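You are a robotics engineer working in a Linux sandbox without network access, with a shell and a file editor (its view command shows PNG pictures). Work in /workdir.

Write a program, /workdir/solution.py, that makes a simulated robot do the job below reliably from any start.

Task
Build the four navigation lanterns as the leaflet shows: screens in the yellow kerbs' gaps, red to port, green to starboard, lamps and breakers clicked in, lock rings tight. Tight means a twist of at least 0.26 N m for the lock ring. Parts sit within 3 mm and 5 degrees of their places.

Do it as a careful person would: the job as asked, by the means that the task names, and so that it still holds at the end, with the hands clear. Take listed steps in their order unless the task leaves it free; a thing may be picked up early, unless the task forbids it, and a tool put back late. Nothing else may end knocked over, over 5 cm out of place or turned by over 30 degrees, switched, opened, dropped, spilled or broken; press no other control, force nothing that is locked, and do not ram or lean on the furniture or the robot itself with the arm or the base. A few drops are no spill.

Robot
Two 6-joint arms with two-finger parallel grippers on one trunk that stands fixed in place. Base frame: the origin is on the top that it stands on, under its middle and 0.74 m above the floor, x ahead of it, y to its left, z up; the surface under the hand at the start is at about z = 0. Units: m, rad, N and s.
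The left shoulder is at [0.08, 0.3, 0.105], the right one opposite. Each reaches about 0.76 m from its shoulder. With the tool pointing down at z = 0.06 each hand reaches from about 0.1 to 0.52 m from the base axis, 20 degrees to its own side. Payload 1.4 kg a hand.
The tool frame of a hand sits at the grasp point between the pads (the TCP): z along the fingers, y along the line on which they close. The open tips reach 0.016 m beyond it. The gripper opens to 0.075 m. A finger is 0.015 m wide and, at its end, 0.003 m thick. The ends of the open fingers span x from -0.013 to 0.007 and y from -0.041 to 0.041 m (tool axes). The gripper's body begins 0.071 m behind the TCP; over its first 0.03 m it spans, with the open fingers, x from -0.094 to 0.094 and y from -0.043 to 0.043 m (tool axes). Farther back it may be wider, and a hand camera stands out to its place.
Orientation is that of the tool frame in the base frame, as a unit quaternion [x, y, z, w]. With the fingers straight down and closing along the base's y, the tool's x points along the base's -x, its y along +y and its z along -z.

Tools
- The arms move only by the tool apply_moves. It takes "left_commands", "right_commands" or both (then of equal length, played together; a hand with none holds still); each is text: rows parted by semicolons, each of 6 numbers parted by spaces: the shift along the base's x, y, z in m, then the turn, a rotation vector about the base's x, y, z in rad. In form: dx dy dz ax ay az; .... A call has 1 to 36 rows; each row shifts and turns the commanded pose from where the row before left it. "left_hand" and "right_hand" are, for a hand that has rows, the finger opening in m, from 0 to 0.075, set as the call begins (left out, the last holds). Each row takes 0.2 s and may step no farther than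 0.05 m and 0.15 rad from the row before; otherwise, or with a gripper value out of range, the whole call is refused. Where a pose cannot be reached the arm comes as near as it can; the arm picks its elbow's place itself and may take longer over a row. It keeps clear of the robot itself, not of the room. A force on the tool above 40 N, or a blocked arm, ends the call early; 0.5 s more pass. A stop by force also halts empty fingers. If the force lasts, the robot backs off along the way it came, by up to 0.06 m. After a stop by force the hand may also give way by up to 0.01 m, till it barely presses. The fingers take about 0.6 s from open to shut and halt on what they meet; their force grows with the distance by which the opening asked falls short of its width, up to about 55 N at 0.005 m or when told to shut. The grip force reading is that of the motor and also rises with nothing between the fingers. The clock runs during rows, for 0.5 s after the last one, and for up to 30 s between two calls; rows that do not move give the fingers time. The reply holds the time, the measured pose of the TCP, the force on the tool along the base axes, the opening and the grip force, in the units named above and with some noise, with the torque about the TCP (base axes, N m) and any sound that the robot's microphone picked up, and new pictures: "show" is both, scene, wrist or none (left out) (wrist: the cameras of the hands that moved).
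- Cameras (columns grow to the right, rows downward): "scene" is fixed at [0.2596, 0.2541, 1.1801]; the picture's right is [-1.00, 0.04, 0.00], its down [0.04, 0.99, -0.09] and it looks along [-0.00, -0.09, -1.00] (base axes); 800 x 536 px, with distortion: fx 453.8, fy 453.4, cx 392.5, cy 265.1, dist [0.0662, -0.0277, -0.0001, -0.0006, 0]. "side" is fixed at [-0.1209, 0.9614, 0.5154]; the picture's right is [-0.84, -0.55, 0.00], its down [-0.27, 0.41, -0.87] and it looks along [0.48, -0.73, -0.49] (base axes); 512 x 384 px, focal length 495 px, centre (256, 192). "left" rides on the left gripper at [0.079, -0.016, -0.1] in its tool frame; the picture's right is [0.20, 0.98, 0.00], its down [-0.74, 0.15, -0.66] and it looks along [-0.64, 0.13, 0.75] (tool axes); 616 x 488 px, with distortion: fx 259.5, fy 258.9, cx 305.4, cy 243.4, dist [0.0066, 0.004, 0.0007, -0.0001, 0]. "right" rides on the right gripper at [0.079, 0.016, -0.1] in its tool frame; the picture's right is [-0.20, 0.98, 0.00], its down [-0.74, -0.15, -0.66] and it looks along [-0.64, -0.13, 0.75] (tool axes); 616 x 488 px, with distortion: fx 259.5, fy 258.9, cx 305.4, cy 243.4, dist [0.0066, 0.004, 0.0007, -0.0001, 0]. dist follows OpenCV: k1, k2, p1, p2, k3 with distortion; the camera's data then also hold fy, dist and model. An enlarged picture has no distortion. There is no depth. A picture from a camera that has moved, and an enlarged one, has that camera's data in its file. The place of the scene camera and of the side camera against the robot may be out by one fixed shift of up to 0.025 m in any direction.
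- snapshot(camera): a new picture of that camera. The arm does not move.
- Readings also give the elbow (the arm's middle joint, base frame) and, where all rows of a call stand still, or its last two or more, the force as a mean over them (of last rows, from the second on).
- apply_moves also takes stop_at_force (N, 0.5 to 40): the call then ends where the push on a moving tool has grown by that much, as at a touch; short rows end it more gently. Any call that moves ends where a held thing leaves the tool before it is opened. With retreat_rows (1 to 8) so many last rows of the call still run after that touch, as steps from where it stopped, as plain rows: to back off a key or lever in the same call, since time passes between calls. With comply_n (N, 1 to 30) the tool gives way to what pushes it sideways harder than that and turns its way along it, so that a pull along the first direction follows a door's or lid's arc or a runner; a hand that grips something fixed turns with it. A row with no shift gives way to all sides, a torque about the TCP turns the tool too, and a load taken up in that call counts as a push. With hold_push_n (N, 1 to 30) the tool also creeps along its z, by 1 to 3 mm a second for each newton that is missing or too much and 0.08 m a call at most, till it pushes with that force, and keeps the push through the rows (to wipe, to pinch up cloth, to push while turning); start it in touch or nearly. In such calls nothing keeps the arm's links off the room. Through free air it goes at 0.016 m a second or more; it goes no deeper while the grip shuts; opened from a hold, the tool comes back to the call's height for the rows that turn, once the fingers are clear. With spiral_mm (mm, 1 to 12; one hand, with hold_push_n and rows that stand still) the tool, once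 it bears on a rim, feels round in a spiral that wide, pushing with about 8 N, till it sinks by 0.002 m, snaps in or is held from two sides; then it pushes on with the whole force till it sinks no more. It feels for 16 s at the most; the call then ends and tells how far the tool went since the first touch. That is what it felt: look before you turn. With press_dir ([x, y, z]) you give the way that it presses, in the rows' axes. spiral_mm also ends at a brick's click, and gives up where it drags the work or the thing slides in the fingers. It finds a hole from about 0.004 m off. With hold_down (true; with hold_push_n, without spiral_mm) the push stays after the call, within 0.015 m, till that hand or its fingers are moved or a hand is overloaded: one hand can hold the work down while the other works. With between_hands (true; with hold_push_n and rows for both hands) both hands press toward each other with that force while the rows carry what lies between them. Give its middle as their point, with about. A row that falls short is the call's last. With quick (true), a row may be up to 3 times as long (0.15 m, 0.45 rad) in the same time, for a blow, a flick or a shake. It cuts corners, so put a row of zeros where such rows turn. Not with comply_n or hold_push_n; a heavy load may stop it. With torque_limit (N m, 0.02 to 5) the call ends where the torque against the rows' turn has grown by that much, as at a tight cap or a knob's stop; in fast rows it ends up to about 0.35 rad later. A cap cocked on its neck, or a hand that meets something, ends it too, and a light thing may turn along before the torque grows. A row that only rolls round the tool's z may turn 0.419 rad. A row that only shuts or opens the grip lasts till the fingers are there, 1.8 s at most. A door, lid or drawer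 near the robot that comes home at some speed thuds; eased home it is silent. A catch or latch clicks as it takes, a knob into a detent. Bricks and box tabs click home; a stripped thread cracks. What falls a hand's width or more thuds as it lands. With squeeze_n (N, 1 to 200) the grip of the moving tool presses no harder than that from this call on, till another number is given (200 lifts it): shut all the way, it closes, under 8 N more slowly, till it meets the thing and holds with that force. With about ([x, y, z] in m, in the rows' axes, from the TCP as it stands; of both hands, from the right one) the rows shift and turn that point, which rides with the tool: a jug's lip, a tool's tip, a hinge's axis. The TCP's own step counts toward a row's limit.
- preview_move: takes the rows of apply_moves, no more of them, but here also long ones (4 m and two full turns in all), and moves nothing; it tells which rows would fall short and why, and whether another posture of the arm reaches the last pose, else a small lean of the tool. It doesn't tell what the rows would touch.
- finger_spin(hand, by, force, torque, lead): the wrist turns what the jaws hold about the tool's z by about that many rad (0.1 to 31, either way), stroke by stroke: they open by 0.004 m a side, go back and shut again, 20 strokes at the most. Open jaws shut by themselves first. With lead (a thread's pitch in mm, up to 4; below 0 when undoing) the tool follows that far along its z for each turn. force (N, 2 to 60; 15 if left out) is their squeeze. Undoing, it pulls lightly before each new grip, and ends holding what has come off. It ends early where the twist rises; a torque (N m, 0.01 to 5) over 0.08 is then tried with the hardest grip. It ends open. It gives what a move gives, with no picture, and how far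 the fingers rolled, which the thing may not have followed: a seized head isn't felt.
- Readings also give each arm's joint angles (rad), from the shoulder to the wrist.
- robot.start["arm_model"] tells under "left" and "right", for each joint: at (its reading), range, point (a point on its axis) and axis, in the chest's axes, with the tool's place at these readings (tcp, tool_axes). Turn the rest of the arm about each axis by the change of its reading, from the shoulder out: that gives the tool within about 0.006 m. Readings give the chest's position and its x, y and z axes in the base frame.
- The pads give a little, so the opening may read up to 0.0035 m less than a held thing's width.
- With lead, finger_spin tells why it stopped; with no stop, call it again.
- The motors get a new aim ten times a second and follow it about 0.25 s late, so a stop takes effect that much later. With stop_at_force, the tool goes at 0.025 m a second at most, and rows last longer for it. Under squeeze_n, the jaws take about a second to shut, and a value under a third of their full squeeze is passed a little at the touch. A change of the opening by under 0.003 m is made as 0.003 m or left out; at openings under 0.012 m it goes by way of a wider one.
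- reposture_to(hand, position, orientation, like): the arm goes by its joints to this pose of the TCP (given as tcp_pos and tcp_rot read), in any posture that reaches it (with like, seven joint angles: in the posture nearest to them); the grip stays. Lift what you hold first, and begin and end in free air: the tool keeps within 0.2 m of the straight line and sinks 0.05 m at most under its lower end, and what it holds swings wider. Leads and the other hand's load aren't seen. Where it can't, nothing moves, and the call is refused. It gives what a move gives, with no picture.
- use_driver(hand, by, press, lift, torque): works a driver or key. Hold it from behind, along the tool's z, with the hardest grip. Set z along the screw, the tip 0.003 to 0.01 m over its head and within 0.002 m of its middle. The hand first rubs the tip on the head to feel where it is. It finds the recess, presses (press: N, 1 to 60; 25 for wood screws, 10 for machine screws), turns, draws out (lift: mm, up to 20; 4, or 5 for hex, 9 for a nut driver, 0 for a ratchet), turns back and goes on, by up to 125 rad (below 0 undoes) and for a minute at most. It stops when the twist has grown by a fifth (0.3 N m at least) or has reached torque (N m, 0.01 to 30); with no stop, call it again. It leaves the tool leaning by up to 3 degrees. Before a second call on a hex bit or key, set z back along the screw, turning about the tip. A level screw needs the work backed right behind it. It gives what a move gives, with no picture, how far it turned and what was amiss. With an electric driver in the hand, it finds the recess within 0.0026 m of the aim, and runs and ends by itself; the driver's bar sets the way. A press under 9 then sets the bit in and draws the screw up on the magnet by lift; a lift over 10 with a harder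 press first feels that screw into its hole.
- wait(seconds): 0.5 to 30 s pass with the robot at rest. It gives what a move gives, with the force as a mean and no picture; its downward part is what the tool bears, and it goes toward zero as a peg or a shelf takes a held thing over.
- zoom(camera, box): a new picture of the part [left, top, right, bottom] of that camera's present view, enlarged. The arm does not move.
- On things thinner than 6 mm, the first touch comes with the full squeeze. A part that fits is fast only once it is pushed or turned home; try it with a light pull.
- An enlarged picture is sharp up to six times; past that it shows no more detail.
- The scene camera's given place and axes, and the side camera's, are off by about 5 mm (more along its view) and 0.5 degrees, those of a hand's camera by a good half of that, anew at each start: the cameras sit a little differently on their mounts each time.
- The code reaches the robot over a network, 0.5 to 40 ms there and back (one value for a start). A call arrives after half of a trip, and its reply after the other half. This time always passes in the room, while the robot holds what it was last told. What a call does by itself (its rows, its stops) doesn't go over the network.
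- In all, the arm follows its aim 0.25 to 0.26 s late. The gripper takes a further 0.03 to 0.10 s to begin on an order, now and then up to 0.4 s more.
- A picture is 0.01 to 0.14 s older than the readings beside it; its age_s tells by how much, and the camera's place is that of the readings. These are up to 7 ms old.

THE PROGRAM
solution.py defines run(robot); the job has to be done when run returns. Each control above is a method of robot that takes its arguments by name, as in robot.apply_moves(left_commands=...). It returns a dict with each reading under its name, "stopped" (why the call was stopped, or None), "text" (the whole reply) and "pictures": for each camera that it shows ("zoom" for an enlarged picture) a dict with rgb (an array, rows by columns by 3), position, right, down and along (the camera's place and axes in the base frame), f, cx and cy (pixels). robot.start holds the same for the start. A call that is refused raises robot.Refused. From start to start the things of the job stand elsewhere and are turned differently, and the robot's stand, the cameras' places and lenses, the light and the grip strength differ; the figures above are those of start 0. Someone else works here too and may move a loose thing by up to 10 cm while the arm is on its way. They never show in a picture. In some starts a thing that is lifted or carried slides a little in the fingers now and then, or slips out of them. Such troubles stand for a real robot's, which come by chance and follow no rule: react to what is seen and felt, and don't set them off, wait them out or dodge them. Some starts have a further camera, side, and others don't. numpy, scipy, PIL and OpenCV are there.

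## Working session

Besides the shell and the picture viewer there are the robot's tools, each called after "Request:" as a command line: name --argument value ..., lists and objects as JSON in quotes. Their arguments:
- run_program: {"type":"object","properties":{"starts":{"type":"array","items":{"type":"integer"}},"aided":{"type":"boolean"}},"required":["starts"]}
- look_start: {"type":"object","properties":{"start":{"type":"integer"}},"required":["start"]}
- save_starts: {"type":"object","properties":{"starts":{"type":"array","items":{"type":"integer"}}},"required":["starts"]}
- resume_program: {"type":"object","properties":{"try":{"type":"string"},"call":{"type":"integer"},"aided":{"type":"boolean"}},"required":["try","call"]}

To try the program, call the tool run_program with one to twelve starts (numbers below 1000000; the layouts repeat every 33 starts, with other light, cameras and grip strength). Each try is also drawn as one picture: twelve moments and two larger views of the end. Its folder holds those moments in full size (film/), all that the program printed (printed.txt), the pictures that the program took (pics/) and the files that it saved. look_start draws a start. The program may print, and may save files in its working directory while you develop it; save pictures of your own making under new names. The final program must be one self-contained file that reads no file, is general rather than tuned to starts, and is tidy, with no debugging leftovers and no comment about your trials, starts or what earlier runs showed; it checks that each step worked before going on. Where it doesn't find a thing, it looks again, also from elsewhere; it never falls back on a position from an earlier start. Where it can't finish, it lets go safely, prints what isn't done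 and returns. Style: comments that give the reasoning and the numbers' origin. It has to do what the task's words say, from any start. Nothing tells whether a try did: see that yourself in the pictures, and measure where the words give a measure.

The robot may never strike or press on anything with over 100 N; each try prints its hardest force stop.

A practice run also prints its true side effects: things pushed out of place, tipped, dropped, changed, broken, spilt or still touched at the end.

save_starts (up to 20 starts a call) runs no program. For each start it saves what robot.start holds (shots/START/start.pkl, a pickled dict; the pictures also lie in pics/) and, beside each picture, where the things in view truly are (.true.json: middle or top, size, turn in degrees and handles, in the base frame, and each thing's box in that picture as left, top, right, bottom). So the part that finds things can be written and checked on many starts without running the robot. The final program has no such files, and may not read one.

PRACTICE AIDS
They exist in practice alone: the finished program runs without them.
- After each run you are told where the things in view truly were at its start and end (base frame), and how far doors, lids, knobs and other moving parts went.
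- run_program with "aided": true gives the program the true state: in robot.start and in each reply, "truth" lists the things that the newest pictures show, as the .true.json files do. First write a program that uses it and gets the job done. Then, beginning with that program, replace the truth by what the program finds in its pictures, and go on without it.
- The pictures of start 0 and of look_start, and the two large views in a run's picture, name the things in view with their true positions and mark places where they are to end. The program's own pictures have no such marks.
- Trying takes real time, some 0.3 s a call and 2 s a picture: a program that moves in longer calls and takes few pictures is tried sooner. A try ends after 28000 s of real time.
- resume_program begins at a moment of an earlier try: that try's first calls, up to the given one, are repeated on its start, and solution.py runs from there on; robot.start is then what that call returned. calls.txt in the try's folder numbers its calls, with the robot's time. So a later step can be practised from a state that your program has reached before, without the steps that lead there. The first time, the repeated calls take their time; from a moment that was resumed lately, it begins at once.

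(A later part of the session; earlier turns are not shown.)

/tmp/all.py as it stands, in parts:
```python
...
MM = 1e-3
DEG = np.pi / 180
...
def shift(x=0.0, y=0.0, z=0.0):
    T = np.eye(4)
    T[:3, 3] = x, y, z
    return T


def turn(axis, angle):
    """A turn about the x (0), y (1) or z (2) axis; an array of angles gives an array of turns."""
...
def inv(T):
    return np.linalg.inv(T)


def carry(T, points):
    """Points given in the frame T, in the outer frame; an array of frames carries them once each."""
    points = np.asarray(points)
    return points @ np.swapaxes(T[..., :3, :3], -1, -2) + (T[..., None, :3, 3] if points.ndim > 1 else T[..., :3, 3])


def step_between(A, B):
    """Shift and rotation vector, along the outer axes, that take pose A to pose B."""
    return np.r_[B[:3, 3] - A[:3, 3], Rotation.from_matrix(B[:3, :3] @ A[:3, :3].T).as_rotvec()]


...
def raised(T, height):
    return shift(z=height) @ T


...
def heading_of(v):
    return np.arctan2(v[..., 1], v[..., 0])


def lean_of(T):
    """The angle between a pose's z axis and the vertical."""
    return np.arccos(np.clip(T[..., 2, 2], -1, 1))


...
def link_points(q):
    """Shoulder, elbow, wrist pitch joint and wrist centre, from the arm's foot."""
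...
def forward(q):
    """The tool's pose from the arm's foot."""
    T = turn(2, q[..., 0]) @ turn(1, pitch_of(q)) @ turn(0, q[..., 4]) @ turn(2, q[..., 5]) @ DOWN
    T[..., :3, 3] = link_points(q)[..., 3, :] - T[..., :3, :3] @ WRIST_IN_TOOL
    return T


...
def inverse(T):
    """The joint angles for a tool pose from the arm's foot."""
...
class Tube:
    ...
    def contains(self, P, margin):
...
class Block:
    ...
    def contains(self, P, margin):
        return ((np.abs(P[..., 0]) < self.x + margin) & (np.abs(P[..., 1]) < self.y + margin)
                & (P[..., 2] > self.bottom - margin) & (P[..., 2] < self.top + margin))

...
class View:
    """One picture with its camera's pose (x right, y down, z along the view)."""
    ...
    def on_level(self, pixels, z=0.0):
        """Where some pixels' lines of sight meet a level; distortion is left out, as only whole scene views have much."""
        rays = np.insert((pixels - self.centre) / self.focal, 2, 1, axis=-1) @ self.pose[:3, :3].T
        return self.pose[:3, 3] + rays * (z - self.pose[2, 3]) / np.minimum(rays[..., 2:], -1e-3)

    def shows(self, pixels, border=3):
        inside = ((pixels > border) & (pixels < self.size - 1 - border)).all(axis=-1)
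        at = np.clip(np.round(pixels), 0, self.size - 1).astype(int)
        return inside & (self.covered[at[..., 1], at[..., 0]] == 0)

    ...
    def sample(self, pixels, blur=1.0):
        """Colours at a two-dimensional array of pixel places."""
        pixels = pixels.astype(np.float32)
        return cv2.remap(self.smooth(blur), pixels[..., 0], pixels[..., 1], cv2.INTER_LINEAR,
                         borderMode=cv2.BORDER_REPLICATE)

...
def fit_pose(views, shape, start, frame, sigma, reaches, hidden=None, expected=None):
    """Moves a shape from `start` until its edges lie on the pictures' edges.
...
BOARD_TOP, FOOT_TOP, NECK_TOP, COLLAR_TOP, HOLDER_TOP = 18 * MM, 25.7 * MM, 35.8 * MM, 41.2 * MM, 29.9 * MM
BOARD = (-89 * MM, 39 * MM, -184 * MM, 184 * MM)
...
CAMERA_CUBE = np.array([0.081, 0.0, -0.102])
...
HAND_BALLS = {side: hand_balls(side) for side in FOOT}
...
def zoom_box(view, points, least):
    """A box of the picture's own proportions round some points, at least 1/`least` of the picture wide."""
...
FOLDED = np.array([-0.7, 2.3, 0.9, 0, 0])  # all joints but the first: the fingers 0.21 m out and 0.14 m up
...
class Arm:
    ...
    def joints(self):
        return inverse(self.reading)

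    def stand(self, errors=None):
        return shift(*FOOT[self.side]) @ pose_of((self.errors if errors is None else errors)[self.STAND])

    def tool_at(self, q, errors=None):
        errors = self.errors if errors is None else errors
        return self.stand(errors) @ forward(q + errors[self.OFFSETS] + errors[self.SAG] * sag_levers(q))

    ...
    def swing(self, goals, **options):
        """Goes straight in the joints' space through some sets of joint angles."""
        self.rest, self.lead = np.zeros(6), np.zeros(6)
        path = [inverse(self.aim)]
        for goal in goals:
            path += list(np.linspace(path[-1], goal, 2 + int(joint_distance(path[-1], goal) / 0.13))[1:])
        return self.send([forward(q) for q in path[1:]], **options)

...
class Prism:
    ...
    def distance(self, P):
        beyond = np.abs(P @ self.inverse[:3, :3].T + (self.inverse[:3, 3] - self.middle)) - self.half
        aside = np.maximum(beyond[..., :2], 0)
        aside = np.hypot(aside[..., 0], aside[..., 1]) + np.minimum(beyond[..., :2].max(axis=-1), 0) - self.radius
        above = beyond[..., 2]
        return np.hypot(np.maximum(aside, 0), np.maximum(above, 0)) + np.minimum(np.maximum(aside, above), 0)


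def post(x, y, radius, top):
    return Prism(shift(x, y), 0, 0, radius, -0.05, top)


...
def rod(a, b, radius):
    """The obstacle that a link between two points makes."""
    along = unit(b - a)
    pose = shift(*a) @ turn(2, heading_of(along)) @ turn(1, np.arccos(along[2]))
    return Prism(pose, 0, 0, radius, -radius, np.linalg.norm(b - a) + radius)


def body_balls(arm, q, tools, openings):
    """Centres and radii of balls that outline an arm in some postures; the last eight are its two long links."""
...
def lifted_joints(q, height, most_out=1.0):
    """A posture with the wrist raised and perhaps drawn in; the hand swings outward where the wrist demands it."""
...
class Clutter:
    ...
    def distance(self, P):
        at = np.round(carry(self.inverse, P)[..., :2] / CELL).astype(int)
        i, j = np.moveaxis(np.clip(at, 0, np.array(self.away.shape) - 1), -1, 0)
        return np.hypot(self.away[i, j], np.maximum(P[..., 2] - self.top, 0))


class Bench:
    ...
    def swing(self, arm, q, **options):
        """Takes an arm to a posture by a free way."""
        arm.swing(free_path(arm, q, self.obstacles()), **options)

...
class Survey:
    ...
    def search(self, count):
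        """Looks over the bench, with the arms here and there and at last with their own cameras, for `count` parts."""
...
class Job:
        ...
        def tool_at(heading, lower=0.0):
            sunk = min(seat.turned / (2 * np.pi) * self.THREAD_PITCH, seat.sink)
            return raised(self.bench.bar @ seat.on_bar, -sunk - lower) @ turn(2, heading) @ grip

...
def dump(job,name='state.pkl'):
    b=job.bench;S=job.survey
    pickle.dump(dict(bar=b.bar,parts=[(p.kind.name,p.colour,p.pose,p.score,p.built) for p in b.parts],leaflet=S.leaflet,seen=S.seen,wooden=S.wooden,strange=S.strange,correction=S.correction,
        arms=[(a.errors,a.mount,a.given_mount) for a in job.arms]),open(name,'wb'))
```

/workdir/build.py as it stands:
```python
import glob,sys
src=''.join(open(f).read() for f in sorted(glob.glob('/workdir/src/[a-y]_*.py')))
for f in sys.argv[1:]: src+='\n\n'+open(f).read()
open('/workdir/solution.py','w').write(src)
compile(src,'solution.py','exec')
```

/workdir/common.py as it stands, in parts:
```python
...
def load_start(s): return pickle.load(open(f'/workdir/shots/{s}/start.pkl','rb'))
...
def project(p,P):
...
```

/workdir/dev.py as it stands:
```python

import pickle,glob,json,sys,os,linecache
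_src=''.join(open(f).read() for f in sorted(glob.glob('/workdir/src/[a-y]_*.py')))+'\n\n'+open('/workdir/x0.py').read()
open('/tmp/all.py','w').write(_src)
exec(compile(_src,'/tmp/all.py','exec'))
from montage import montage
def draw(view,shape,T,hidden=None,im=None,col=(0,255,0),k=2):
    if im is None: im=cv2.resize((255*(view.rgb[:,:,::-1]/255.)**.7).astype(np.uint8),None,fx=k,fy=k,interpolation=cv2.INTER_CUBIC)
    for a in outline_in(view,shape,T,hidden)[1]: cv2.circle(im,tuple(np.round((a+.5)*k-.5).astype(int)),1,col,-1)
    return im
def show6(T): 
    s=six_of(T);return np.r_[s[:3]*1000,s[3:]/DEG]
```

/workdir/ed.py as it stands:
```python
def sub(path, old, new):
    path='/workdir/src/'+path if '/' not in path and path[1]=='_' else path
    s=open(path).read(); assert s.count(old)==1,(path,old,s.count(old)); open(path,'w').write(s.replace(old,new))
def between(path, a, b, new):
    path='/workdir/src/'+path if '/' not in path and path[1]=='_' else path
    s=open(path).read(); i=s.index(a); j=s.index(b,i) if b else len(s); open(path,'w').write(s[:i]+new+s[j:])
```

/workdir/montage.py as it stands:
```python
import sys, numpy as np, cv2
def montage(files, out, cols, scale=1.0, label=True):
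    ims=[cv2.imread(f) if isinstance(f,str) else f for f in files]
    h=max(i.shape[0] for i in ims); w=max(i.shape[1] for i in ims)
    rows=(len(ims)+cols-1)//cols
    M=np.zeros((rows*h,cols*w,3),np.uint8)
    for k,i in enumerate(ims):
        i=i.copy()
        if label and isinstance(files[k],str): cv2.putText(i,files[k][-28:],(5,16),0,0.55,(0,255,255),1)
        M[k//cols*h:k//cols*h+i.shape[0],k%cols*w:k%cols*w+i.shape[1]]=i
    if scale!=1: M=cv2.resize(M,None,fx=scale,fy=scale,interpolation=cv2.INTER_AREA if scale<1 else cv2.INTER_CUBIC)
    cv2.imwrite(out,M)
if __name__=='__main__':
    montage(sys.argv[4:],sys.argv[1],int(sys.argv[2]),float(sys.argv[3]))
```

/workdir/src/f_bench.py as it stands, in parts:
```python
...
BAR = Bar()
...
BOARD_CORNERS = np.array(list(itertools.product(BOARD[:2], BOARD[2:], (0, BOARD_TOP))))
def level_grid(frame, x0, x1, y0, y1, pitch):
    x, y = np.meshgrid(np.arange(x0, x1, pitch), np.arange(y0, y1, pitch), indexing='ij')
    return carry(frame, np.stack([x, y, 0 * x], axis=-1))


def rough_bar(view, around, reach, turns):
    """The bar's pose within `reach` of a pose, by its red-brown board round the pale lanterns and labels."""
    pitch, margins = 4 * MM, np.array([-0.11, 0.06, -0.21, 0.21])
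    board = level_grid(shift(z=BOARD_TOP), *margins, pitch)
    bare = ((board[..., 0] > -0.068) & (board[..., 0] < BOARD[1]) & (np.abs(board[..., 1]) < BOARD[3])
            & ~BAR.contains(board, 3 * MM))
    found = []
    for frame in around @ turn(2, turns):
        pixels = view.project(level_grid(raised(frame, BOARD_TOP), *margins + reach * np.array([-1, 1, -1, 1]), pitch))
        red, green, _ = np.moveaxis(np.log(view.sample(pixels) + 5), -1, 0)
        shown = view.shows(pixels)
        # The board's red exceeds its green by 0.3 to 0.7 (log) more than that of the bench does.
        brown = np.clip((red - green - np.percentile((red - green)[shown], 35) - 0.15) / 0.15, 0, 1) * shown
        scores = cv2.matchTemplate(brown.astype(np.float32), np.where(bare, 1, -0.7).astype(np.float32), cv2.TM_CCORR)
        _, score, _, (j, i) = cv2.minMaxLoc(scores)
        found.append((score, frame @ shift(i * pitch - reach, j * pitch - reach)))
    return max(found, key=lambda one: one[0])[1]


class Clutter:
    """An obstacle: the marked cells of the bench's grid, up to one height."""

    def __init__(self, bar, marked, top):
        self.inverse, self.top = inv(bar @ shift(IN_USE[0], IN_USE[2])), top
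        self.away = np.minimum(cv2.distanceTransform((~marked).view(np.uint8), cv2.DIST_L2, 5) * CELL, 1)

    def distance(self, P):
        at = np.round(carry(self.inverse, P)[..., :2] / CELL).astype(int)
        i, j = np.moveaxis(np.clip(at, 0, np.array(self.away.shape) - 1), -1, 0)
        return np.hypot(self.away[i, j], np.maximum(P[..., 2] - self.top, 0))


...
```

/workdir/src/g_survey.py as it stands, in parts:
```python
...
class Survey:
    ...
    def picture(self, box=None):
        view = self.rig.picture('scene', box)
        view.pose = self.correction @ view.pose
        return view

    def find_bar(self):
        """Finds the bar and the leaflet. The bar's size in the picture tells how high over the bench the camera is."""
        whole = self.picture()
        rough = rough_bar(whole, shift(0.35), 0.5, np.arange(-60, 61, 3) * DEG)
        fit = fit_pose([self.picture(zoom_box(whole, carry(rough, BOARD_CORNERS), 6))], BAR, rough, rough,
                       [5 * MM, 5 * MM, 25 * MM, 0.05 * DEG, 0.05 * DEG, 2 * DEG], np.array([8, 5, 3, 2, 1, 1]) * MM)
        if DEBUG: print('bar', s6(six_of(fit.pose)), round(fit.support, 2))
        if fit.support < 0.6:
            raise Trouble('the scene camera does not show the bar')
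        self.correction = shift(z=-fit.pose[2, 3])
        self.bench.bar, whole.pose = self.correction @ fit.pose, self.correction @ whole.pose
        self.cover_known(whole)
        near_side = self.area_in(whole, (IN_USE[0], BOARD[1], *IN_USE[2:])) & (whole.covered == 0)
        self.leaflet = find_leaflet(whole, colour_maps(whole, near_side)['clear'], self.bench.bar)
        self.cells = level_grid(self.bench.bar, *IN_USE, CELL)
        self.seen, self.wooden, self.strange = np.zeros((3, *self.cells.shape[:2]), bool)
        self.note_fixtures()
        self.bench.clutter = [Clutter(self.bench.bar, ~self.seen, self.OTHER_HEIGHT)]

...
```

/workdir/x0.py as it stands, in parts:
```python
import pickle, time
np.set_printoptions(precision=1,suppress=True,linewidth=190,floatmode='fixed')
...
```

View /tmp/m.png

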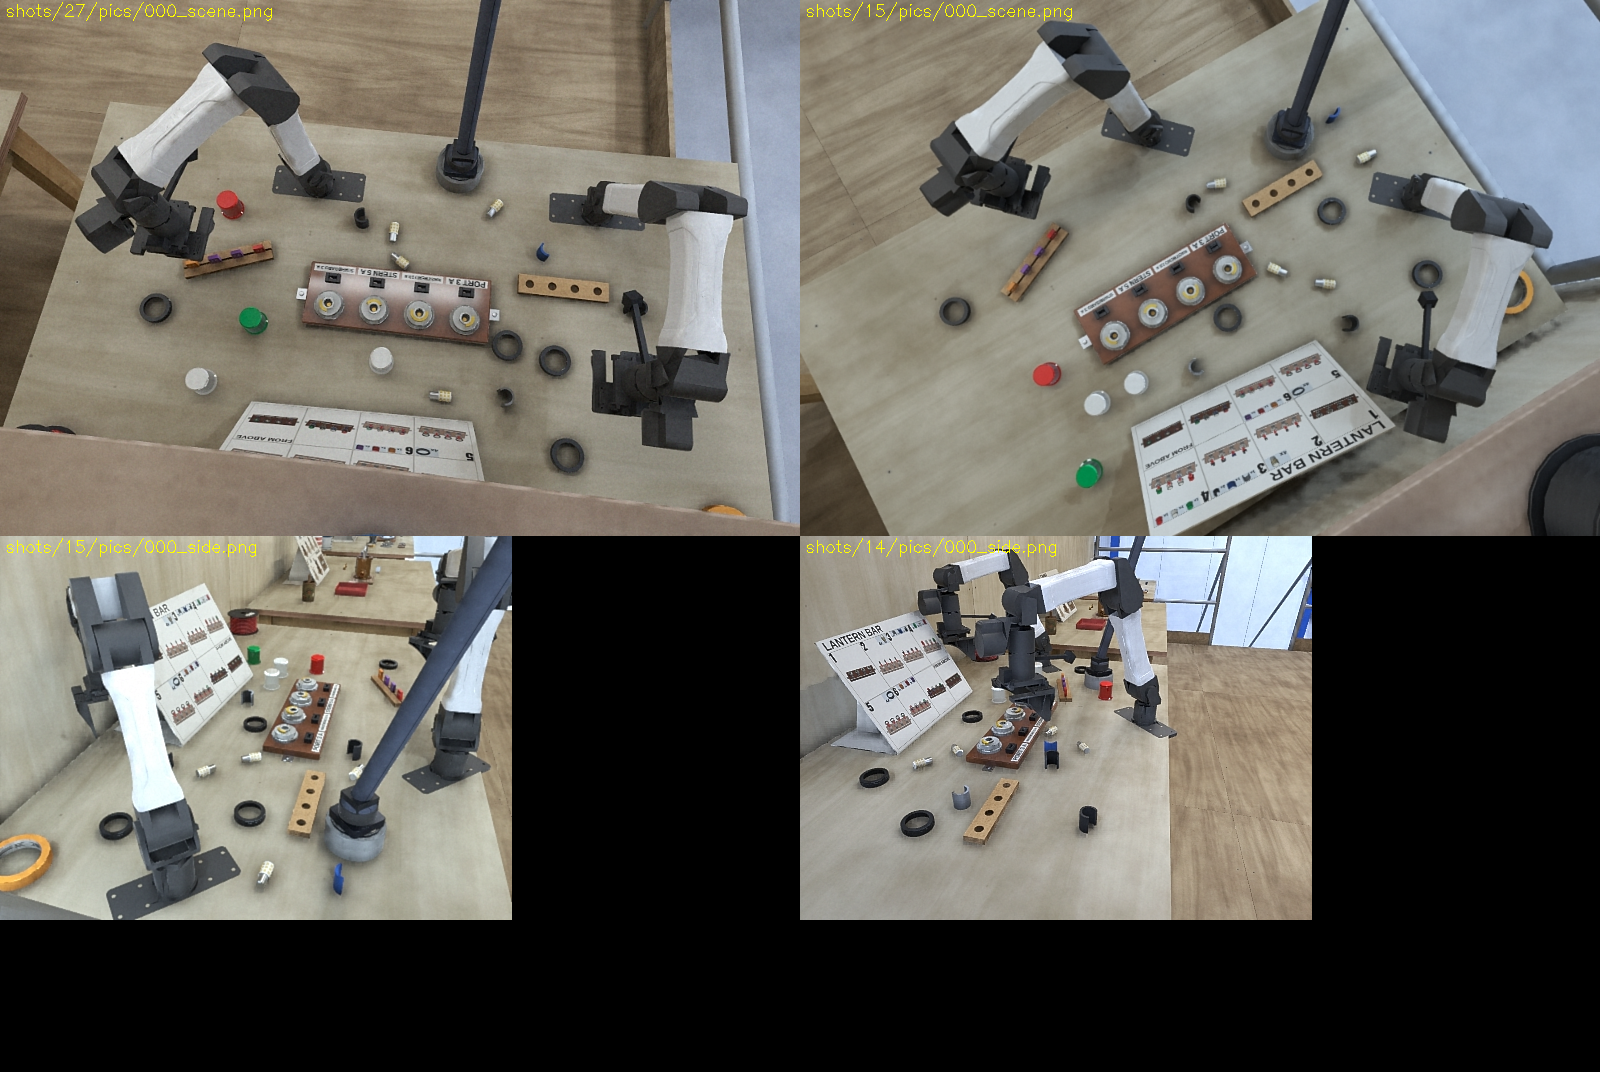

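```bash
cd /workdir && python - <<'E'
from ed import *
between('f_bench.py','def rough_bar','class Clutter','''def rough_bars(view):
    """Likely poses of the bar ahead of the robot, by its red-brown board round the pale lanterns and labels."""
    pitch, reach, margins = 4 * MM, 0.36, np.array([-0.11, 0.06, -0.21, 0.21])
    board = level_grid(shift(z=BOARD_TOP), *margins, pitch)
    bare = ((board[..., 0] > -0.068) & (board[..., 0] < BOARD[1]) & (np.abs(board[..., 1]) < BOARD[3])
            & ~BAR.contains(board, 3 * MM))
    found = []
    for frame in shift(0.38) @ turn(2, np.arange(-60, 61, 3) * DEG):
        pixels = view.project(level_grid(raised(frame, BOARD_TOP), *margins + reach * np.array([-1, 1, -1, 1]), pitch))
        red, green, _ = np.moveaxis(np.log(view.sample(pixels) + 5), -1, 0)
        shown = view.shows(pixels)
        # The board's red exceeds its green by 0.3 to 0.7 (log) more than that of the bench does, or 0.15 in glare.
        brown = np.clip((red - green - np.percentile((red - green)[shown], 35) - 0.05) / 0.15, 0, 1) * shown
        scores = cv2.matchTemplate(brown.astype(np.float32), np.where(bare, 1, -0.7).astype(np.float32), cv2.TM_CCORR)
        for _ in range(3):
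            _, score, _, (j, i) = cv2.minMaxLoc(scores)
            cv2.circle(scores, (j, i), 20, -1e6, -1)
            found.append((score, frame @ shift(i * pitch - reach, j * pitch - reach)))
    chosen = []
    for _, pose in sorted(found, key=lambda one: -one[0]):
        if all(np.linalg.norm(pose[:3, 3] - other[:3, 3]) > 0.04 for other in chosen):
            chosen.append(pose)
    return chosen[:8]


def fit_bar_from_above(view, rough):
    return fit_pose([view], BAR, rough, rough, [8 * MM, 8 * MM, 25 * MM, 0.05 * DEG, 0.05 * DEG, 2 * DEG],
                    np.array([12, 8, 5, 3, 2, 1, 1]) * MM)


''')
sub('g_survey.py','''        rough = rough_bar(whole, shift(0.35), 0.5, np.arange(-60, 61, 3) * DEG)
        fit = fit_pose([self.picture(zoom_box(whole, carry(rough, BOARD_CORNERS), 6))], BAR, rough, rough,
                       [5 * MM, 5 * MM, 25 * MM, 0.05 * DEG, 0.05 * DEG, 2 * DEG], np.array([8, 5, 3, 2, 1, 1]) * MM)
''','''        fits = [fit_bar_from_above(whole, rough) for rough in rough_bars(whole)]
        rough = max(fits, key=lambda fit: fit.support * fit.count).pose
        fit = fit_bar_from_above(self.picture(zoom_box(whole, carry(rough, BOARD_CORNERS), 6)), rough)
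''')
E
cat > t18.py <<'E'
from dev import *
from common import *
bars={}
for s in range(33):
    st=load_start(s);v=View(st['pictures']['scene'])
    F=[fit_bar_from_above(v,r) for r in rough_bars(v)];f=max(F,key=lambda f:f.support*f.count);B=bars[s]=f.pose
    print(s,(B[:3,3]*1000).round(),round(heading_of(B[:3,0])/DEG),[round(f.support,2) for f in F])
pickle.dump(bars,open('bars.pkl','wb'))
for s,px in((27,[(100,439),(700,510)]),(15,[(500,530),(790,361)])):
    v=View(load_start(s)['pictures']['scene'])
    print(s,[(z,(carry(inv(bars[s]),v.on_level(np.array(px,float),z))[:,0]*1000).round()) for z in(0,.3,.4,.5,.6,.7)])
E
python t18.py
```

```text
0 [334.0  58.0  23.0] 0 [0.91, 0.62, 0.64, 0.26, 0.25, 0.11, 0.29, 0.24]
1 [ 334.0 -238.0   21.0] 1 [0.64, 0.52, 0.37, 0.27, 0.26, 0.17, 0.12, 0.14]
2 [330.0 249.0  11.0] 1 [0.74, 0.46, 0.48, 0.22, 0.11, 0.13, 0.09, 0.21]
3 [ 343.0 -139.0   31.0] 0 [0.78, 0.62, 0.53, 0.35, 0.26, 0.29, 0.23, 0.24]
4 [ 333.0 -147.0   13.0] 0 [0.74, 0.64, 0.5, 0.31, 0.26, 0.25, 0.26, 0.27]
5 [ 341.0 -257.0   22.0] 0 [0.74, 0.5, 0.25, 0.22, 0.22, 0.13, 0.12, 0.15]
6 [ 334.0 -133.0   20.0] 0 [0.77, 0.59, 0.51, 0.35, 0.3, 0.32, 0.25, 0.24]
7 [ 339.0 -254.0   11.0] 0 [0.59, 0.49, 0.34, 0.28, 0.24, 0.26, 0.26, 0.11]
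8 [324.0  55.0  12.0] -1 [0.92, 0.64, 0.64, 0.26, 0.26, 0.28, 0.3, 0.28]
9 [331.0 149.0  20.0] 0 [0.96, 0.68, 0.69, 0.3, 0.29, 0.13, 0.28, 0.17]
10 [ 335.0 -244.0   21.0] 0 [0.7, 0.62, 0.3, 0.24, 0.31, 0.26, 0.15, 0.11]
11 [332.0 244.0  21.0] 1 [0.7, 0.65, 0.49, 0.49, 0.26, 0.31, 0.25, 0.22]
12 [338.0 143.0  18.0] 0 [0.66, 0.58, 0.51, 0.24, 0.3, 0.09, 0.17, 0.08]
13 [323.0 145.0  17.0] -1 [0.75, 0.55, 0.52, 0.47, 0.22, 0.11, 0.21, 0.26]
14 [421.0 158.0   4.0] -45 [0.67, 0.59, 0.28, 0.41, 0.3, 0.15, 0.17, 0.24]
15 [ 416.0 -154.0   10.0] 45 [0.84, 0.57, 0.6, 0.3, 0.22, 0.23, 0.22, 0.19]
16 [ 326.0 -245.0   16.0] 0 [0.7, 0.45, 0.22, 0.48, 0.25, 0.16, 0.24, 0.15]
17 [ 342.0 -245.0   13.0] 0 [0.66, 0.52, 0.27, 0.4, 0.22, 0.15, 0.13, 0.27]
18 [328.0  38.0  24.0] 0 [0.91, 0.63, 0.64, 0.26, 0.27, 0.22, 0.23, 0.22]
19 [ 348.0 -144.0   20.0] 0 [0.8, 0.66, 0.55, 0.34, 0.28, 0.29, 0.26, 0.22]
20 [ 341.0 -240.0   20.0] 0 [0.66, 0.23, 0.41, 0.25, 0.13, 0.24, 0.28, 0.22]
21 [342.0 249.0  21.0] 0 [0.66, 0.48, 0.48, 0.25, 0.25, 0.22, 0.14, 0.1]
22 [ 341.0 -241.0   28.0] 0 [0.7, 0.64, 0.44, 0.3, 0.26, 0.27, 0.29, 0.23]
23 [339.0 246.0  26.0] 0 [0.63, 0.23, 0.27, 0.39, 0.27, 0.14, 0.23, 0.25]
24 [ 325.0 -155.0   21.0] 0 [0.74, 0.66, 0.5, 0.24, 0.29, 0.27, 0.25, 0.28]
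25 [ 329.0 -140.0   17.0] 0 [0.79, 0.66, 0.54, 0.28, 0.31, 0.26, 0.27, 0.25]
26 [ 331.0 -250.0    8.0] 0 [0.69, 0.54, 0.42, 0.28, 0.26, 0.29, 0.25, 0.13]
27 [331.0 -94.0  15.0] 0 [0.81, 0.59, 0.57, 0.15, 0.28, 0.28, 0.19, 0.16]
28 [ 342.0 -262.0   21.0] 0 [0.75, 0.26, 0.14, 0.24, 0.12, 0.26, 0.12, 0.13]
29 [330.0  49.0  19.0] 0 [0.88, 0.68, 0.59, 0.29, 0.3, 0.17, 0.26, 0.25]
30 [ 341.0 -258.0   18.0] 0 [0.73, 0.46, 0.49, 0.29, 0.25, 0.24, 0.14, 0.13]
31 [ 333.0 -146.0   26.0] 0 [0.65, 0.56, 0.27, 0.28, 0.26, 0.24, 0.32, 0.17]
32 [337.0 240.0  12.0] 0 [0.56, 0.49, 0.47, 0.3, 0.26, 0.26, 0.23, 0.11]
27 [(0, array([302.0, 300.0])), (0.3, array([289.0, 288.0])), (0.4, array([285.0, 284.0])), (0.5, array([281.0, 280.0])), (0.6, array([277.0, 276.0])), (0.7, array([273.0, 272.0]))]
15 [(0, array([528.0, 554.0])), (0.3, array([418.0, 438.0])), (0.4, array([382.0, 399.0])), (0.5, array([345.0, 360.0])), (0.6, array([308.0, 321.0])), (0.7, array([272.0, 282.0]))]
```

```bash
cd /workdir && cat >> x0.py <<'E'
import builtins
_LOG=[]
def print(*a,**k):
    if not os.path.exists('/workdir/dev.py') or 'NOLOG' not in globals():
        if not _LOG: _LOG.append(open('log.txt','w'))
        builtins.print(*a,file=_LOG[0],flush=True)
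        if not(a and str(a[0]).startswith(('Not done','All four','Giving','SUM'))): return
    builtins.print(*a,**k)
E
sed -i 's/^import pickle, time$/import pickle, time, os/' x0.py && sed -i 's/^_src=/NOLOG=1\n_src=/' dev.py
cat > x4.py <<'E'
def run(robot):
    job=Job(robot);rng=np.random.default_rng(1);out=[]
    for a in job.arms: a.parked[0]=.7*np.sign(a.parked[0]);a.swing([np.r_[a.joints()[0],FOLDED],a.parked],pause=1)
    for n in range(260):
        a=job.arms[n%2];sg=np.sign(a.parked[0])
        while 1:
            q=rng.uniform([-2.5,-.7,.6,-1,-.4,-2],[.2,1.5,2.8,1.5,.4,2]);q[0]*=sg
            if n%4>1: q[0]=sg*rng.uniform(-2.3,-1.2)
            T=forward(q)
            if lean_of(T)>120*DEG and 0.01<T[2,3]<.16: break
        # out sideways first, then round by the base joint; or, the other way, by the base joint first
        q0=inverse(a.aim);mid=np.r_[-.4*sg,q[1:]] if n%8<4 else np.r_[q[0],FOLDED]
        if n%8>=4 and n%3==0: mid=np.r_[q[0],lifted_joints(q,.12)[1:]]
        path=[q0]+list(np.linspace(q0,mid,13)[1:])+list(np.linspace(mid,q,25)[1:])
        rows=[step_between(forward(x),forward(y)) for x,y in zip(path,path[1:])]
        try: r=robot.preview_move(**{a.side+'_commands':';'.join(' '.join(f'{v:.6f}' for v in row) for row in rows)});t=r['text']
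        except robot.Refused as e: t='refused '+str(e)
        if n==0: builtins.print({k:v for k,v in r.items() if k not in job.rig.readings or k=='text'})
        out.append((a.side,np.array(path),t))
    pickle.dump((out,[a.joints() for a in job.arms]),open('prev.pkl','wb'))
E
python build.py x0.py x4.py
```

```text
(no output)
```

Request:
run_program --starts '[0]'

```text
start 0: the program ran to its end; ended at 21 s after 262 calls; force stops 0; side effects: none; picture: runs/014_start0/film.png
truly, at the start (base frame, m): wide light screen middle [0.436, 0.162, 0.018], turned -22.0 degrees; red lantern lens middle [0.078, -0.13, 0.025], turned -29.0 degrees; narrow light screen middle [0.336, 0.421, 0.018], turned 101.0 degrees; clear lantern lens middle [0.168, -0.327, 0.025], turned -142.0 degrees; medium light screen middle [0.452, 0.262, 0.018], turned -5.0 degrees; clear lantern lens middle [0.426, -0.107, 0.025], turned 179.0 degrees; wide light screen middle [0.536, 0.557, 0.018], turned -36.0 degrees; green lantern lens middle [0.535, -0.146, 0.025], turned -108.0 degrees; lantern lamp middle [0.424, 0.316, 0.009], turned -1.0 degrees; lock ring middle [0.148, 0.157, 0.007], turned -25.0 degrees; three amp blade breaker middle [0.291, -0.354, 0.022], turned -107.0 degrees; lantern lamp middle [0.517, 0.427, 0.009], turned -28.0 degrees; lock ring middle [0.224, 0.564, 0.007], turned 78.0 degrees; ten amp blade breaker middle [0.317, -0.268, 0.022], turned -107.0 degrees; lantern lamp middle [0.34, 0.369, 0.009], turned -29.0 degrees; lock ring middle [0.395, 0.541, 0.007], turned 125.0 degrees
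truly, at the end (base frame, m): wide light screen middle [0.436, 0.162, 0.018], turned -22.0 degrees; red lantern lens middle [0.078, -0.13, 0.025], turned -29.0 degrees; narrow light screen middle [0.336, 0.421, 0.018], turned 101.0 degrees; clear lantern lens middle [0.168, -0.327, 0.025], turned -142.0 degrees; medium light screen middle [0.452, 0.262, 0.018], turned -5.0 degrees; clear lantern lens middle [0.426, -0.107, 0.025], turned 179.0 degrees; wide light screen middle [0.536, 0.557, 0.018], turned -36.0 degrees; green lantern lens middle [0.535, -0.146, 0.025], turned -108.0 degrees; lantern lamp middle [0.424, 0.316, 0.009], turned -1.0 degrees; lock ring middle [0.148, 0.157, 0.007], turned -25.0 degrees; three amp blade breaker middle [0.291, -0.354, 0.022], turned -107.0 degrees; lantern lamp middle [0.517, 0.427, 0.009], turned -28.0 degrees; lock ring middle [0.224, 0.564, 0.007], turned 78.0 degrees; ten amp blade breaker middle [0.317, -0.268, 0.022], turned -107.0 degrees; lantern lamp middle [0.34, 0.369, 0.009], turned -29.0 degrees; lock ring middle [0.395, 0.541, 0.007], turned 125.0 degrees
{'text': 'every row is in reach', 'every row is in reach': ''}
```

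```bash
cd /workdir && cat > t19.py <<'E'
from dev import *
import re
out,J=pickle.load(open('runs/014_start0/prev.pkl','rb'))
print([t[:700] for _,_,t in out if 'every' not in t][:3])
class R: start=pickle.load(open('shots/0/start.pkl','rb'))
job=Job(R);arms={a.side:a for a in job.arms}
for a,j in zip(job.arms,J): a.parked=j;a.errors[:]=0
def gaps(a,q):
    C,r=body_balls(a,q,a.tool_at(q),.075)
    o=a.other;P=[o.stand()[:3,3],*carry(o.stand(),link_points(o.parked)),o.tool_at(o.parked)[:3,3]]
    obs={'mast':[rod(np.zeros(3),np.array([-.18,0,.56]),.025)],'foot':[post(0,0,.055,.08)],'other':[rod(x,y,.045) for x,y in zip(P,P[1:])]}
    g={k:np.min([ob.distance(C)-r for ob in v],axis=0) for k,v in obs.items()}
    g['own']=post(*a.stand()[:2,3],.045,.14).distance(C[:,:-8])-r[:-8]
    return g
free={};L=[]
for side,path,t in out:
    g=gaps(arms[side],path);m=re.search(r'row (\d+)[^;]*?: (.*?)[;)]',t)
    k=int(m[1]) if m else len(path)
    for n in g: free.setdefault(n,[]).append(g[n][:k].min())
    if m: L.append((m[2],{n:(round(g[n][k].min()*1000),int(g[n][k].argmin())) for n in g if g[n][k].min()<.08}))
print(len(HAND_BALLS['left']))
for w in set(l[0] for l in L):
    print(w,sum(l[0]==w for l in L));print(sorted([min(((v[0],n,v[1]) for n,v in l[1].items()),default=(99,'',0)) for l in L if l[0]==w])[::-1][:30])
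for n in free: print(n,(np.sort(free[n])[:20]*1000).round())
E
python t19.py
```

```text
["right hand would fall short: row 19, 20, 21, 22, 23, 24, 25, 26, 27, 28, 29, 30, 31, 32, 33, 34, 35, 36 (row 19: the arm would meet the robot's body; short by 0.004 m and 0.035 rad; another posture of the arm reaches the last pose)", "right hand would fall short: row 30, 31, 32, 33, 34, 35, 36 (row 30: the arm would meet the robot's body; short by 0.005 m and 0.035 rad; no clear posture reaches the last pose from here; it does with the tool turned by [-0.157, -0.209, -0.035] rad about the base axes)", "left hand would fall short: row 23, 24, 25, 26, 27, 28, 29, 30, 31, 32, 33, 34, 35, 36 (row 23: the arm would meet the robot's body; short by 0.016 m and 0.07 rad; no clear posture reaches the last pose from here)"]
134
the arm would meet the other arm 25
[(22, 'other', 97), (22, 'other', 97), (16, 'other', 129), (10, 'other', 85), (6, 'foot', 23), (5, 'other', 129), (-3, 'mast', 129), (-4, 'other', 97), (-12, 'other', 29), (-14, 'other', 85), (-17, 'other', 97), (-26, 'other', 101), (-26, 'mast', 129), (-27, 'other', 129), (-27, 'other', 99), (-27, 'other', 85), (-29, 'other', 97), (-29, 'other', 5), (-32, 'other', 124), (-32, 'other', 85), (-32, 'other', 57), (-37, 'other', 75), (-39, 'other', 97), (-43, 'other', 111), (-45, 'other', 24)]
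the arm would meet the robot's body 111
[(44, 'own', 133), (43, 'own', 3), (38, 'other', 85), (37, 'own', 133), (33, 'own', 107), (33, 'own', 37), (31, 'mast', 129), (31, 'foot', 5), (25, 'mast', 110), (22, 'mast', 1), (16, 'foot', 85), (15, 'own', 55), (15, 'mast', 85), (14, 'foot', 129), (13, 'own', 101), (13, 'foot', 75), (12, 'own', 83), (12, 'foot', 3), (11, 'mast', 133), (11, 'mast', 84), (11, 'mast', 57), (10, 'mast', 97), (10, 'foot', 3), (9, 'other', 97), (9, 'mast', 96), (9, 'mast', 85), (9, 'mast', 85), (8, 'mast', 133), (8, 'mast', 133), (8, 'foot', 2)]
mast [-36.0 -33.0 -28.0 -24.0 -19.0 -18.0 -16.0 -14.0 -10.0  -7.0  -5.0  -2.0  -1.0  -1.0  -0.0  -0.0   1.0   2.0   2.0   4.0]
foot [-42.0 -23.0 -18.0 -17.0 -17.0 -17.0 -14.0 -11.0 -11.0 -10.0  -8.0  -8.0  -6.0  -3.0  -3.0  -3.0  -2.0  -1.0  -1.0   0.0]
other [-10.0  -7.0  -5.0  -5.0  -4.0  -4.0  -3.0   7.0   9.0  15.0  15.0  19.0  20.0  20.0  21.0  21.0  21.0  24.0  24.0  25.0]
own [-7.0 -1.0 -1.0 -0.0  1.0  3.0  3.0  4.0  4.0  4.0  4.0  5.0  5.0  6.0  6.0  6.0  8.0  8.0  8.0  9.0]
```

```bash
cd /workdir && cat >> t19.py <<'E'
print()
for side,path,t in out:
    g=gaps(arms[side],path);m=re.search(r'row (\d+)[^;]*?: (.*?)[;)]',t)
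    if not m: continue
    k=int(m[1]);G={n:round(g[n][k].min()*1000) for n in g}
    if min(G.values())>11:
        a=arms[side];q=path[k];print(side[0],m[2][-9:],G,'q',(q/DEG).round(),'tcp',(a.tool_at(q)[:3,3]*1000).round(),'wrist',(carry(a.stand(),link_points(q))[3]*1000).round(),'cam',(carry(a.tool_at(q),CAMERA_CUBE)*1000).round())
E
python t19.py | tail -n 22
```

```text
r ot's body {'mast': 63, 'foot': 31, 'other': 281, 'own': 38} q [ 69.0 -32.0 156.0  35.0  20.0 -35.0] tcp [  42.0 -120.0   22.0] wrist [ 112.0 -166.0  172.0] cam [  -1.0 -212.0  103.0]
l ot's body {'mast': 15, 'foot': 45, 'other': 128, 'own': 151} q [-86.0  10.0  94.0  83.0  -9.0 -35.0] tcp [ 75.0  48.0 128.0] wrist [ 79.0  -7.0 290.0] cam [134.0 107.0 228.0]
r ot's body {'mast': 48, 'foot': 44, 'other': 259, 'own': 37} q [ 98.0 -32.0 145.0  57.0   7.0 -33.0] tcp [  -1.0 -172.0   48.0] wrist [  40.0 -158.0  215.0] cam [ -22.0 -261.0  141.0]
r ot's body {'mast': 26, 'foot': 13, 'other': 135, 'own': 153} q [ 88.0 -14.0 138.0  11.0   6.0 102.0] tcp [ 99.0  72.0 111.0] wrist [ 69.0 -54.0 224.0] cam [187.0  14.0 187.0]
r ot's body {'mast': 37, 'foot': 16, 'other': 239, 'own': 28} q [111.0 -21.0 142.0  59.0  -5.0  41.0] tcp [  51.0 -158.0   41.0] wrist [  -0.0 -145.0  205.0] cam [ 115.0 -201.0  147.0]
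l other arm {'mast': 73, 'foot': 101, 'other': 22, 'own': 306} q [-92.0  17.0  83.0  53.0  11.0 -64.0] tcp [ 118.0 -141.0  160.0] wrist [ 48.0 -85.0 307.0] cam [171.0 -58.0 245.0]
l ot's body {'mast': 18, 'foot': 12, 'other': 148, 'own': 113} q [-92.0 -26.0 140.0  15.0   0.0 -11.0] tcp [ 61.0 -14.0 114.0] wrist [ 54.0  89.0 252.0] cam [ 80.0 115.0 116.0]
r ot's body {'mast': 126, 'foot': 91, 'other': 295, 'own': 33} q [ 61.0 -31.0 142.0  65.0  22.0  82.0] tcp [ 112.0 -161.0   57.0] wrist [ 128.0 -178.0  227.0] cam [ 202.0 -231.0  120.0]
r ot's body {'mast': 239, 'foot': 199, 'other': 401, 'own': 13} q [ 23.0 -31.0 148.0  65.0  -5.0  90.0] tcp [ 195.0 -305.0   37.0] wrist [ 177.0 -251.0  199.0] cam [ 226.0 -371.0  145.0]
l ot's body {'mast': 22, 'foot': 39, 'other': 178, 'own': 108} q [-84.0 -35.0 144.0  14.0 -19.0 -22.0] tcp [ 50.0   1.0 140.0] wrist [ 78.0 120.0 260.0] cam [101.0 119.0 122.0]
r other arm {'mast': 23, 'foot': 125, 'other': 22, 'own': 253} q [ 89.0   4.0  92.0  39.0  10.0 -17.0] tcp [ 24.0 129.0 206.0] wrist [ 65.0  43.0 349.0] cam [ 17.0  -0.0 224.0]
l ot's body {'mast': 125, 'foot': 110, 'other': 269, 'own': 15} q [-84.0 -30.0 132.0  80.0   2.0 -31.0] tcp [ 98.0 211.0 103.0] wrist [ 74.0 164.0 266.0] cam [128.0 280.0 209.0]
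r ot's body {'mast': 96, 'foot': 60, 'other': 38, 'own': 331} q [ 80.0  49.0  54.0  85.0  22.0 112.0] tcp [113.0 155.0  36.0] wrist [137.0 157.0 206.0] cam [225.0 175.0  99.0]
l ot's body {'mast': 31, 'foot': 37, 'other': 187, 'own': 68} q [-110.0   -9.0  124.0   79.0    0.0   72.0] tcp [-33.0 167.0  87.0] wrist [-12.0 103.0 245.0] cam [-106.0  193.0  192.0]
r other arm {'mast': 93, 'foot': 81, 'other': 16, 'own': 281} q [ 89.0  40.0  54.0  84.0 -16.0  34.0] tcp [136.0 109.0 120.0] wrist [ 67.0 142.0 274.0] cam [150.0  38.0 228.0]
l ot's body {'mast': 25, 'foot': 39, 'other': 187, 'own': 31} q [-105.0  -13.0  127.0   64.0   -5.0  -10.0] tcp [  9.0 133.0  77.0] wrist [  7.0  97.0 245.0] cam [ 53.0 209.0 174.0]
l ot's body {'mast': 145, 'foot': 99, 'other': 350, 'own': 43} q [-43.0   8.0 132.0  70.0 -17.0 -56.0] tcp [138.0 210.0  20.0] wrist [225.0 148.0 155.0] cam [201.0 279.0 111.0]
r ot's body {'mast': 196, 'foot': 159, 'other': 398, 'own': 44} q [ 22.0 -28.0 158.0  15.0  20.0 -14.0] tcp [ 234.0 -155.0   16.0] wrist [ 211.0 -238.0  165.0] cam [ 127.0 -218.0   54.0]
l ot's body {'mast': 70, 'foot': 63, 'other': 217, 'own': 12} q [-104.0  -14.0  136.0   80.0   22.0   79.0] tcp [ 58.0 200.0  60.0] wrist [ 18.0 137.0 215.0] cam [-53.0 220.0 126.0]
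r ot's body {'mast': 16, 'foot': 14, 'other': 31, 'own': 281} q [ 97.0  24.0 114.0  -6.0  15.0 -91.0] tcp [-85.0 188.0  52.0] wrist [ 13.0  89.0 152.0] cam [-127.0   95.0  133.0]
r ot's body {'mast': 48, 'foot': 37, 'other': 214, 'own': 33} q [ 80.0  10.0 132.0  82.0   6.0 -86.0] tcp [  16.0 -193.0   43.0] wrist [ 98.0 -92.0 155.0] cam [ -38.0 -109.0  126.0]
```

```bash
cd /workdir && sed -i "s/'foot':\[post(0,0,.055,.08)\],/'foot':[post(0,0,.055,.08)],'plate':[Prism(x.stand(),.036,.1,0,-.05,.02) for x in job.arms],/" t19.py && python t19.py | cut -c1-700 | tail -n +3
```

```text
the arm would meet the robot's body 111
[(31, 'mast', 129), (25, 'mast', 110), (24, 'plate', 133), (23, 'plate', 4), (22, 'mast', 1), (19, 'plate', 7), (18, 'plate', 73), (15, 'own', 55), (15, 'mast', 85), (14, 'foot', 129), (13, 'own', 101), (13, 'foot', 75), (12, 'own', 83), (12, 'foot', 3), (11, 'mast', 133), (11, 'mast', 84), (11, 'mast', 57), (10, 'mast', 97), (10, 'foot', 3), (9, 'plate', 3), (9, 'other', 97), (9, 'mast', 96), (9, 'mast', 85), (9, 'mast', 85), (8, 'plate', 1), (8, 'mast', 133), (8, 'mast', 133), (8, 'foot', 2), (7, 'plate', 0), (7, 'own', 97)]
the arm would meet the other arm 25
[(22, 'other', 97), (22, 'other', 97), (16, 'other', 129), (10, 'other', 85), (6, 'foot', 23), (5, 'other', 129), (-3, 'mast', 129), (-4, 'other', 97), (-12, 'other', 29), (-14, 'other', 85), (-17, 'other', 97), (-26, 'other', 101), (-26, 'mast', 129), (-27, 'other', 129), (-27, 'other', 99), (-27, 'other', 85), (-29, 'other', 97), (-29, 'other', 5), (-32, 'other', 124), (-32, 'other', 85), (-32, 'other', 57), (-37, 'other', 75), (-39, 'other', 97), (-43, 'other', 111), (-45, 'other', 24)]
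mast [-36.0 -33.0 -28.0 -24.0 -19.0 -18.0 -16.0 -14.0 -10.0  -7.0  -5.0  -2.0  -1.0  -1.0  -0.0  -0.0   1.0   2.0   2.0   4.0]
foot [-42.0 -23.0 -18.0 -17.0 -17.0 -17.0 -14.0 -11.0 -11.0 -10.0  -8.0  -8.0  -6.0  -3.0  -3.0  -3.0  -2.0  -1.0  -1.0   0.0]
plate [ 3.0  3.0  4.0  9.0 10.0 11.0 13.0 15.0 17.0 18.0 19.0 19.0 20.0 23.0 27.0 28.0 30.0 31.0 32.0 32.0]
other [-10.0  -7.0  -5.0  -5.0  -4.0  -4.0  -3.0   7.0   9.0  15.0  15.0  19.0  20.0  20.0  21.0  21.0  21.0  24.0  24.0  25.0]
own [-7.0 -1.0 -1.0 -0.0  1.0  3.0  3.0  4.0  4.0  4.0  4.0  5.0  5.0  6.0  6.0  6.0  8.0  8.0  8.0  9.0]

r ot's body {'mast': 63, 'foot': 31, 'plate': 18, 'other': 281, 'own': 38} q [ 69.0 -32.0 156.0  35.0  20.0 -35.0] tcp [  42.0 -120.0   22.0] wrist [ 112.0 -166.0  172.0] cam [  -1.0 -212.0  103.0]
l ot's body {'mast': 15, 'foot': 45, 'plate': 105, 'other': 128, 'own': 151} q [-86.0  10.0  94.0  83.0  -9.0 -35.0] tcp [ 75.0  48.0 128.0] wrist [ 79.0  -7.0 290.0] cam [134.0 107.0 228.0]
r ot's body {'mast': 26, 'foot': 13, 'plate': 104, 'other': 135, 'own': 153} q [ 88.0 -14.0 138.0  11.0   6.0 102.0] tcp [ 99.0  72.0 111.0] wrist [ 69.0 -54.0 224.0] cam [187.0  14.0 187.0]
l other arm {'mast': 73, 'foot': 101, 'plate': 103, 'other': 22, 'own': 306} q [-92.0  17.0  83.0  53.0  11.0 -64.0] tcp [ 118.0 -141.0  160.0] wrist [ 48.0 -85.0 307.0] cam [171.0 -58.0 245.0]
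l ot's body {'mast': 18, 'foot': 12, 'plate': 99, 'other': 148, 'own': 113} q [-92.0 -26.0 140.0  15.0   0.0 -11.0] tcp [ 61.0 -14.0 114.0] wrist [ 54.0  89.0 252.0] cam [ 80.0 115.0 116.0]
r ot's body {'mast': 126, 'foot': 91, 'plate': 19, 'other': 295, 'own': 33} q [ 61.0 -31.0 142.0  65.0  22.0  82.0] tcp [ 112.0 -161.0   57.0] wrist [ 128.0 -178.0  227.0] cam [ 202.0 -231.0  120.0]
r ot's body {'mast': 239, 'foot': 199, 'plate': 53, 'other': 401, 'own': 13} q [ 23.0 -31.0 148.0  65.0  -5.0  90.0] tcp [ 195.0 -305.0   37.0] wrist [ 177.0 -251.0  199.0] cam [ 226.0 -371.0  145.0]
l ot's body {'mast': 22, 'foot': 39, 'plate': 94, 'other': 178, 'own': 108} q [-84.0 -35.0 144.0  14.0 -19.0 -22.0] tcp [ 50.0   1.0 140.0] wrist [ 78.0 120.0 260.0] cam [101.0 119.0 122.0]
r other arm {'mast': 23, 'foot': 125, 'plate': 106, 'other': 22, 'own': 253} q [ 89.0   4.0  92.0  39.0  10.0 -17.0] tcp [ 24.0 129.0 206.0] wrist [ 65.0  43.0 349.0] cam [ 17.0  -0.0 224.0]
l ot's body {'mast': 125, 'foot': 110, 'plate': 65, 'other': 269, 'own': 15} q [-84.0 -30.0 132.0  80.0   2.0 -31.0] tcp [ 98.0 211.0 103.0] wrist [ 74.0 164.0 266.0] cam [128.0 280.0 209.0]
l ot's body {'mast': 31, 'foot': 37, 'plate': 67, 'other': 187, 'own': 68} q [-110.0   -9.0  124.0   79.0    0.0   72.0] tcp [-33.0 167.0  87.0] wrist [-12.0 103.0 245.0] cam [-106.0  193.0  192.0]
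r other arm {'mast': 93, 'foot': 81, 'plate': 90, 'other': 16, 'own': 281} q [ 89.0  40.0  54.0  84.0 -16.0  34.0] tcp [136.0 109.0 120.0] wrist [ 67.0 142.0 274.0] cam [150.0  38.0 228.0]
l ot's body {'mast': 25, 'foot': 39, 'plate': 79, 'other': 187, 'own': 31} q [-105.0  -13.0  127.0   64.0   -5.0  -10.0] tcp [  9.0 133.0  77.0] wrist [  7.0  97.0 245.0] cam [ 53.0 209.0 174.0]
r ot's body {'mast': 196, 'foot': 159, 'plate': 24, 'other': 398, 'own': 44} q [ 22.0 -28.0 158.0  15.0  20.0 -14.0] tcp [ 234.0 -155.0   16.0] wrist [ 211.0 -238.0  165.0] cam [ 127.0 -218.0   54.0]
l ot's body {'mast': 70, 'foot': 63, 'plate': 24, 'other': 217, 'own': 12} q [-104.0  -14.0  136.0   80.0   22.0   79.0] tcp [ 58.0 200.0  60.0] wrist [ 18.0 137.0 215.0] cam [-53.0 220.0 126.0]
r ot's body {'mast': 16, 'foot': 14, 'plate': 50, 'other': 31, 'own': 281} q [ 97.0  24.0 114.0  -6.0  15.0 -91.0] tcp [-85.0 188.0  52.0] wrist [ 13.0  89.0 152.0] cam [-127.0   95.0  133.0]
r ot's body {'mast': 48, 'foot': 37, 'plate': 23, 'other': 214, 'own': 33} q [ 80.0  10.0 132.0  82.0   6.0 -86.0] tcp [  16.0 -193.0   43.0] wrist [ 98.0 -92.0 155.0] cam [ -38.0 -109.0  126.0]
```

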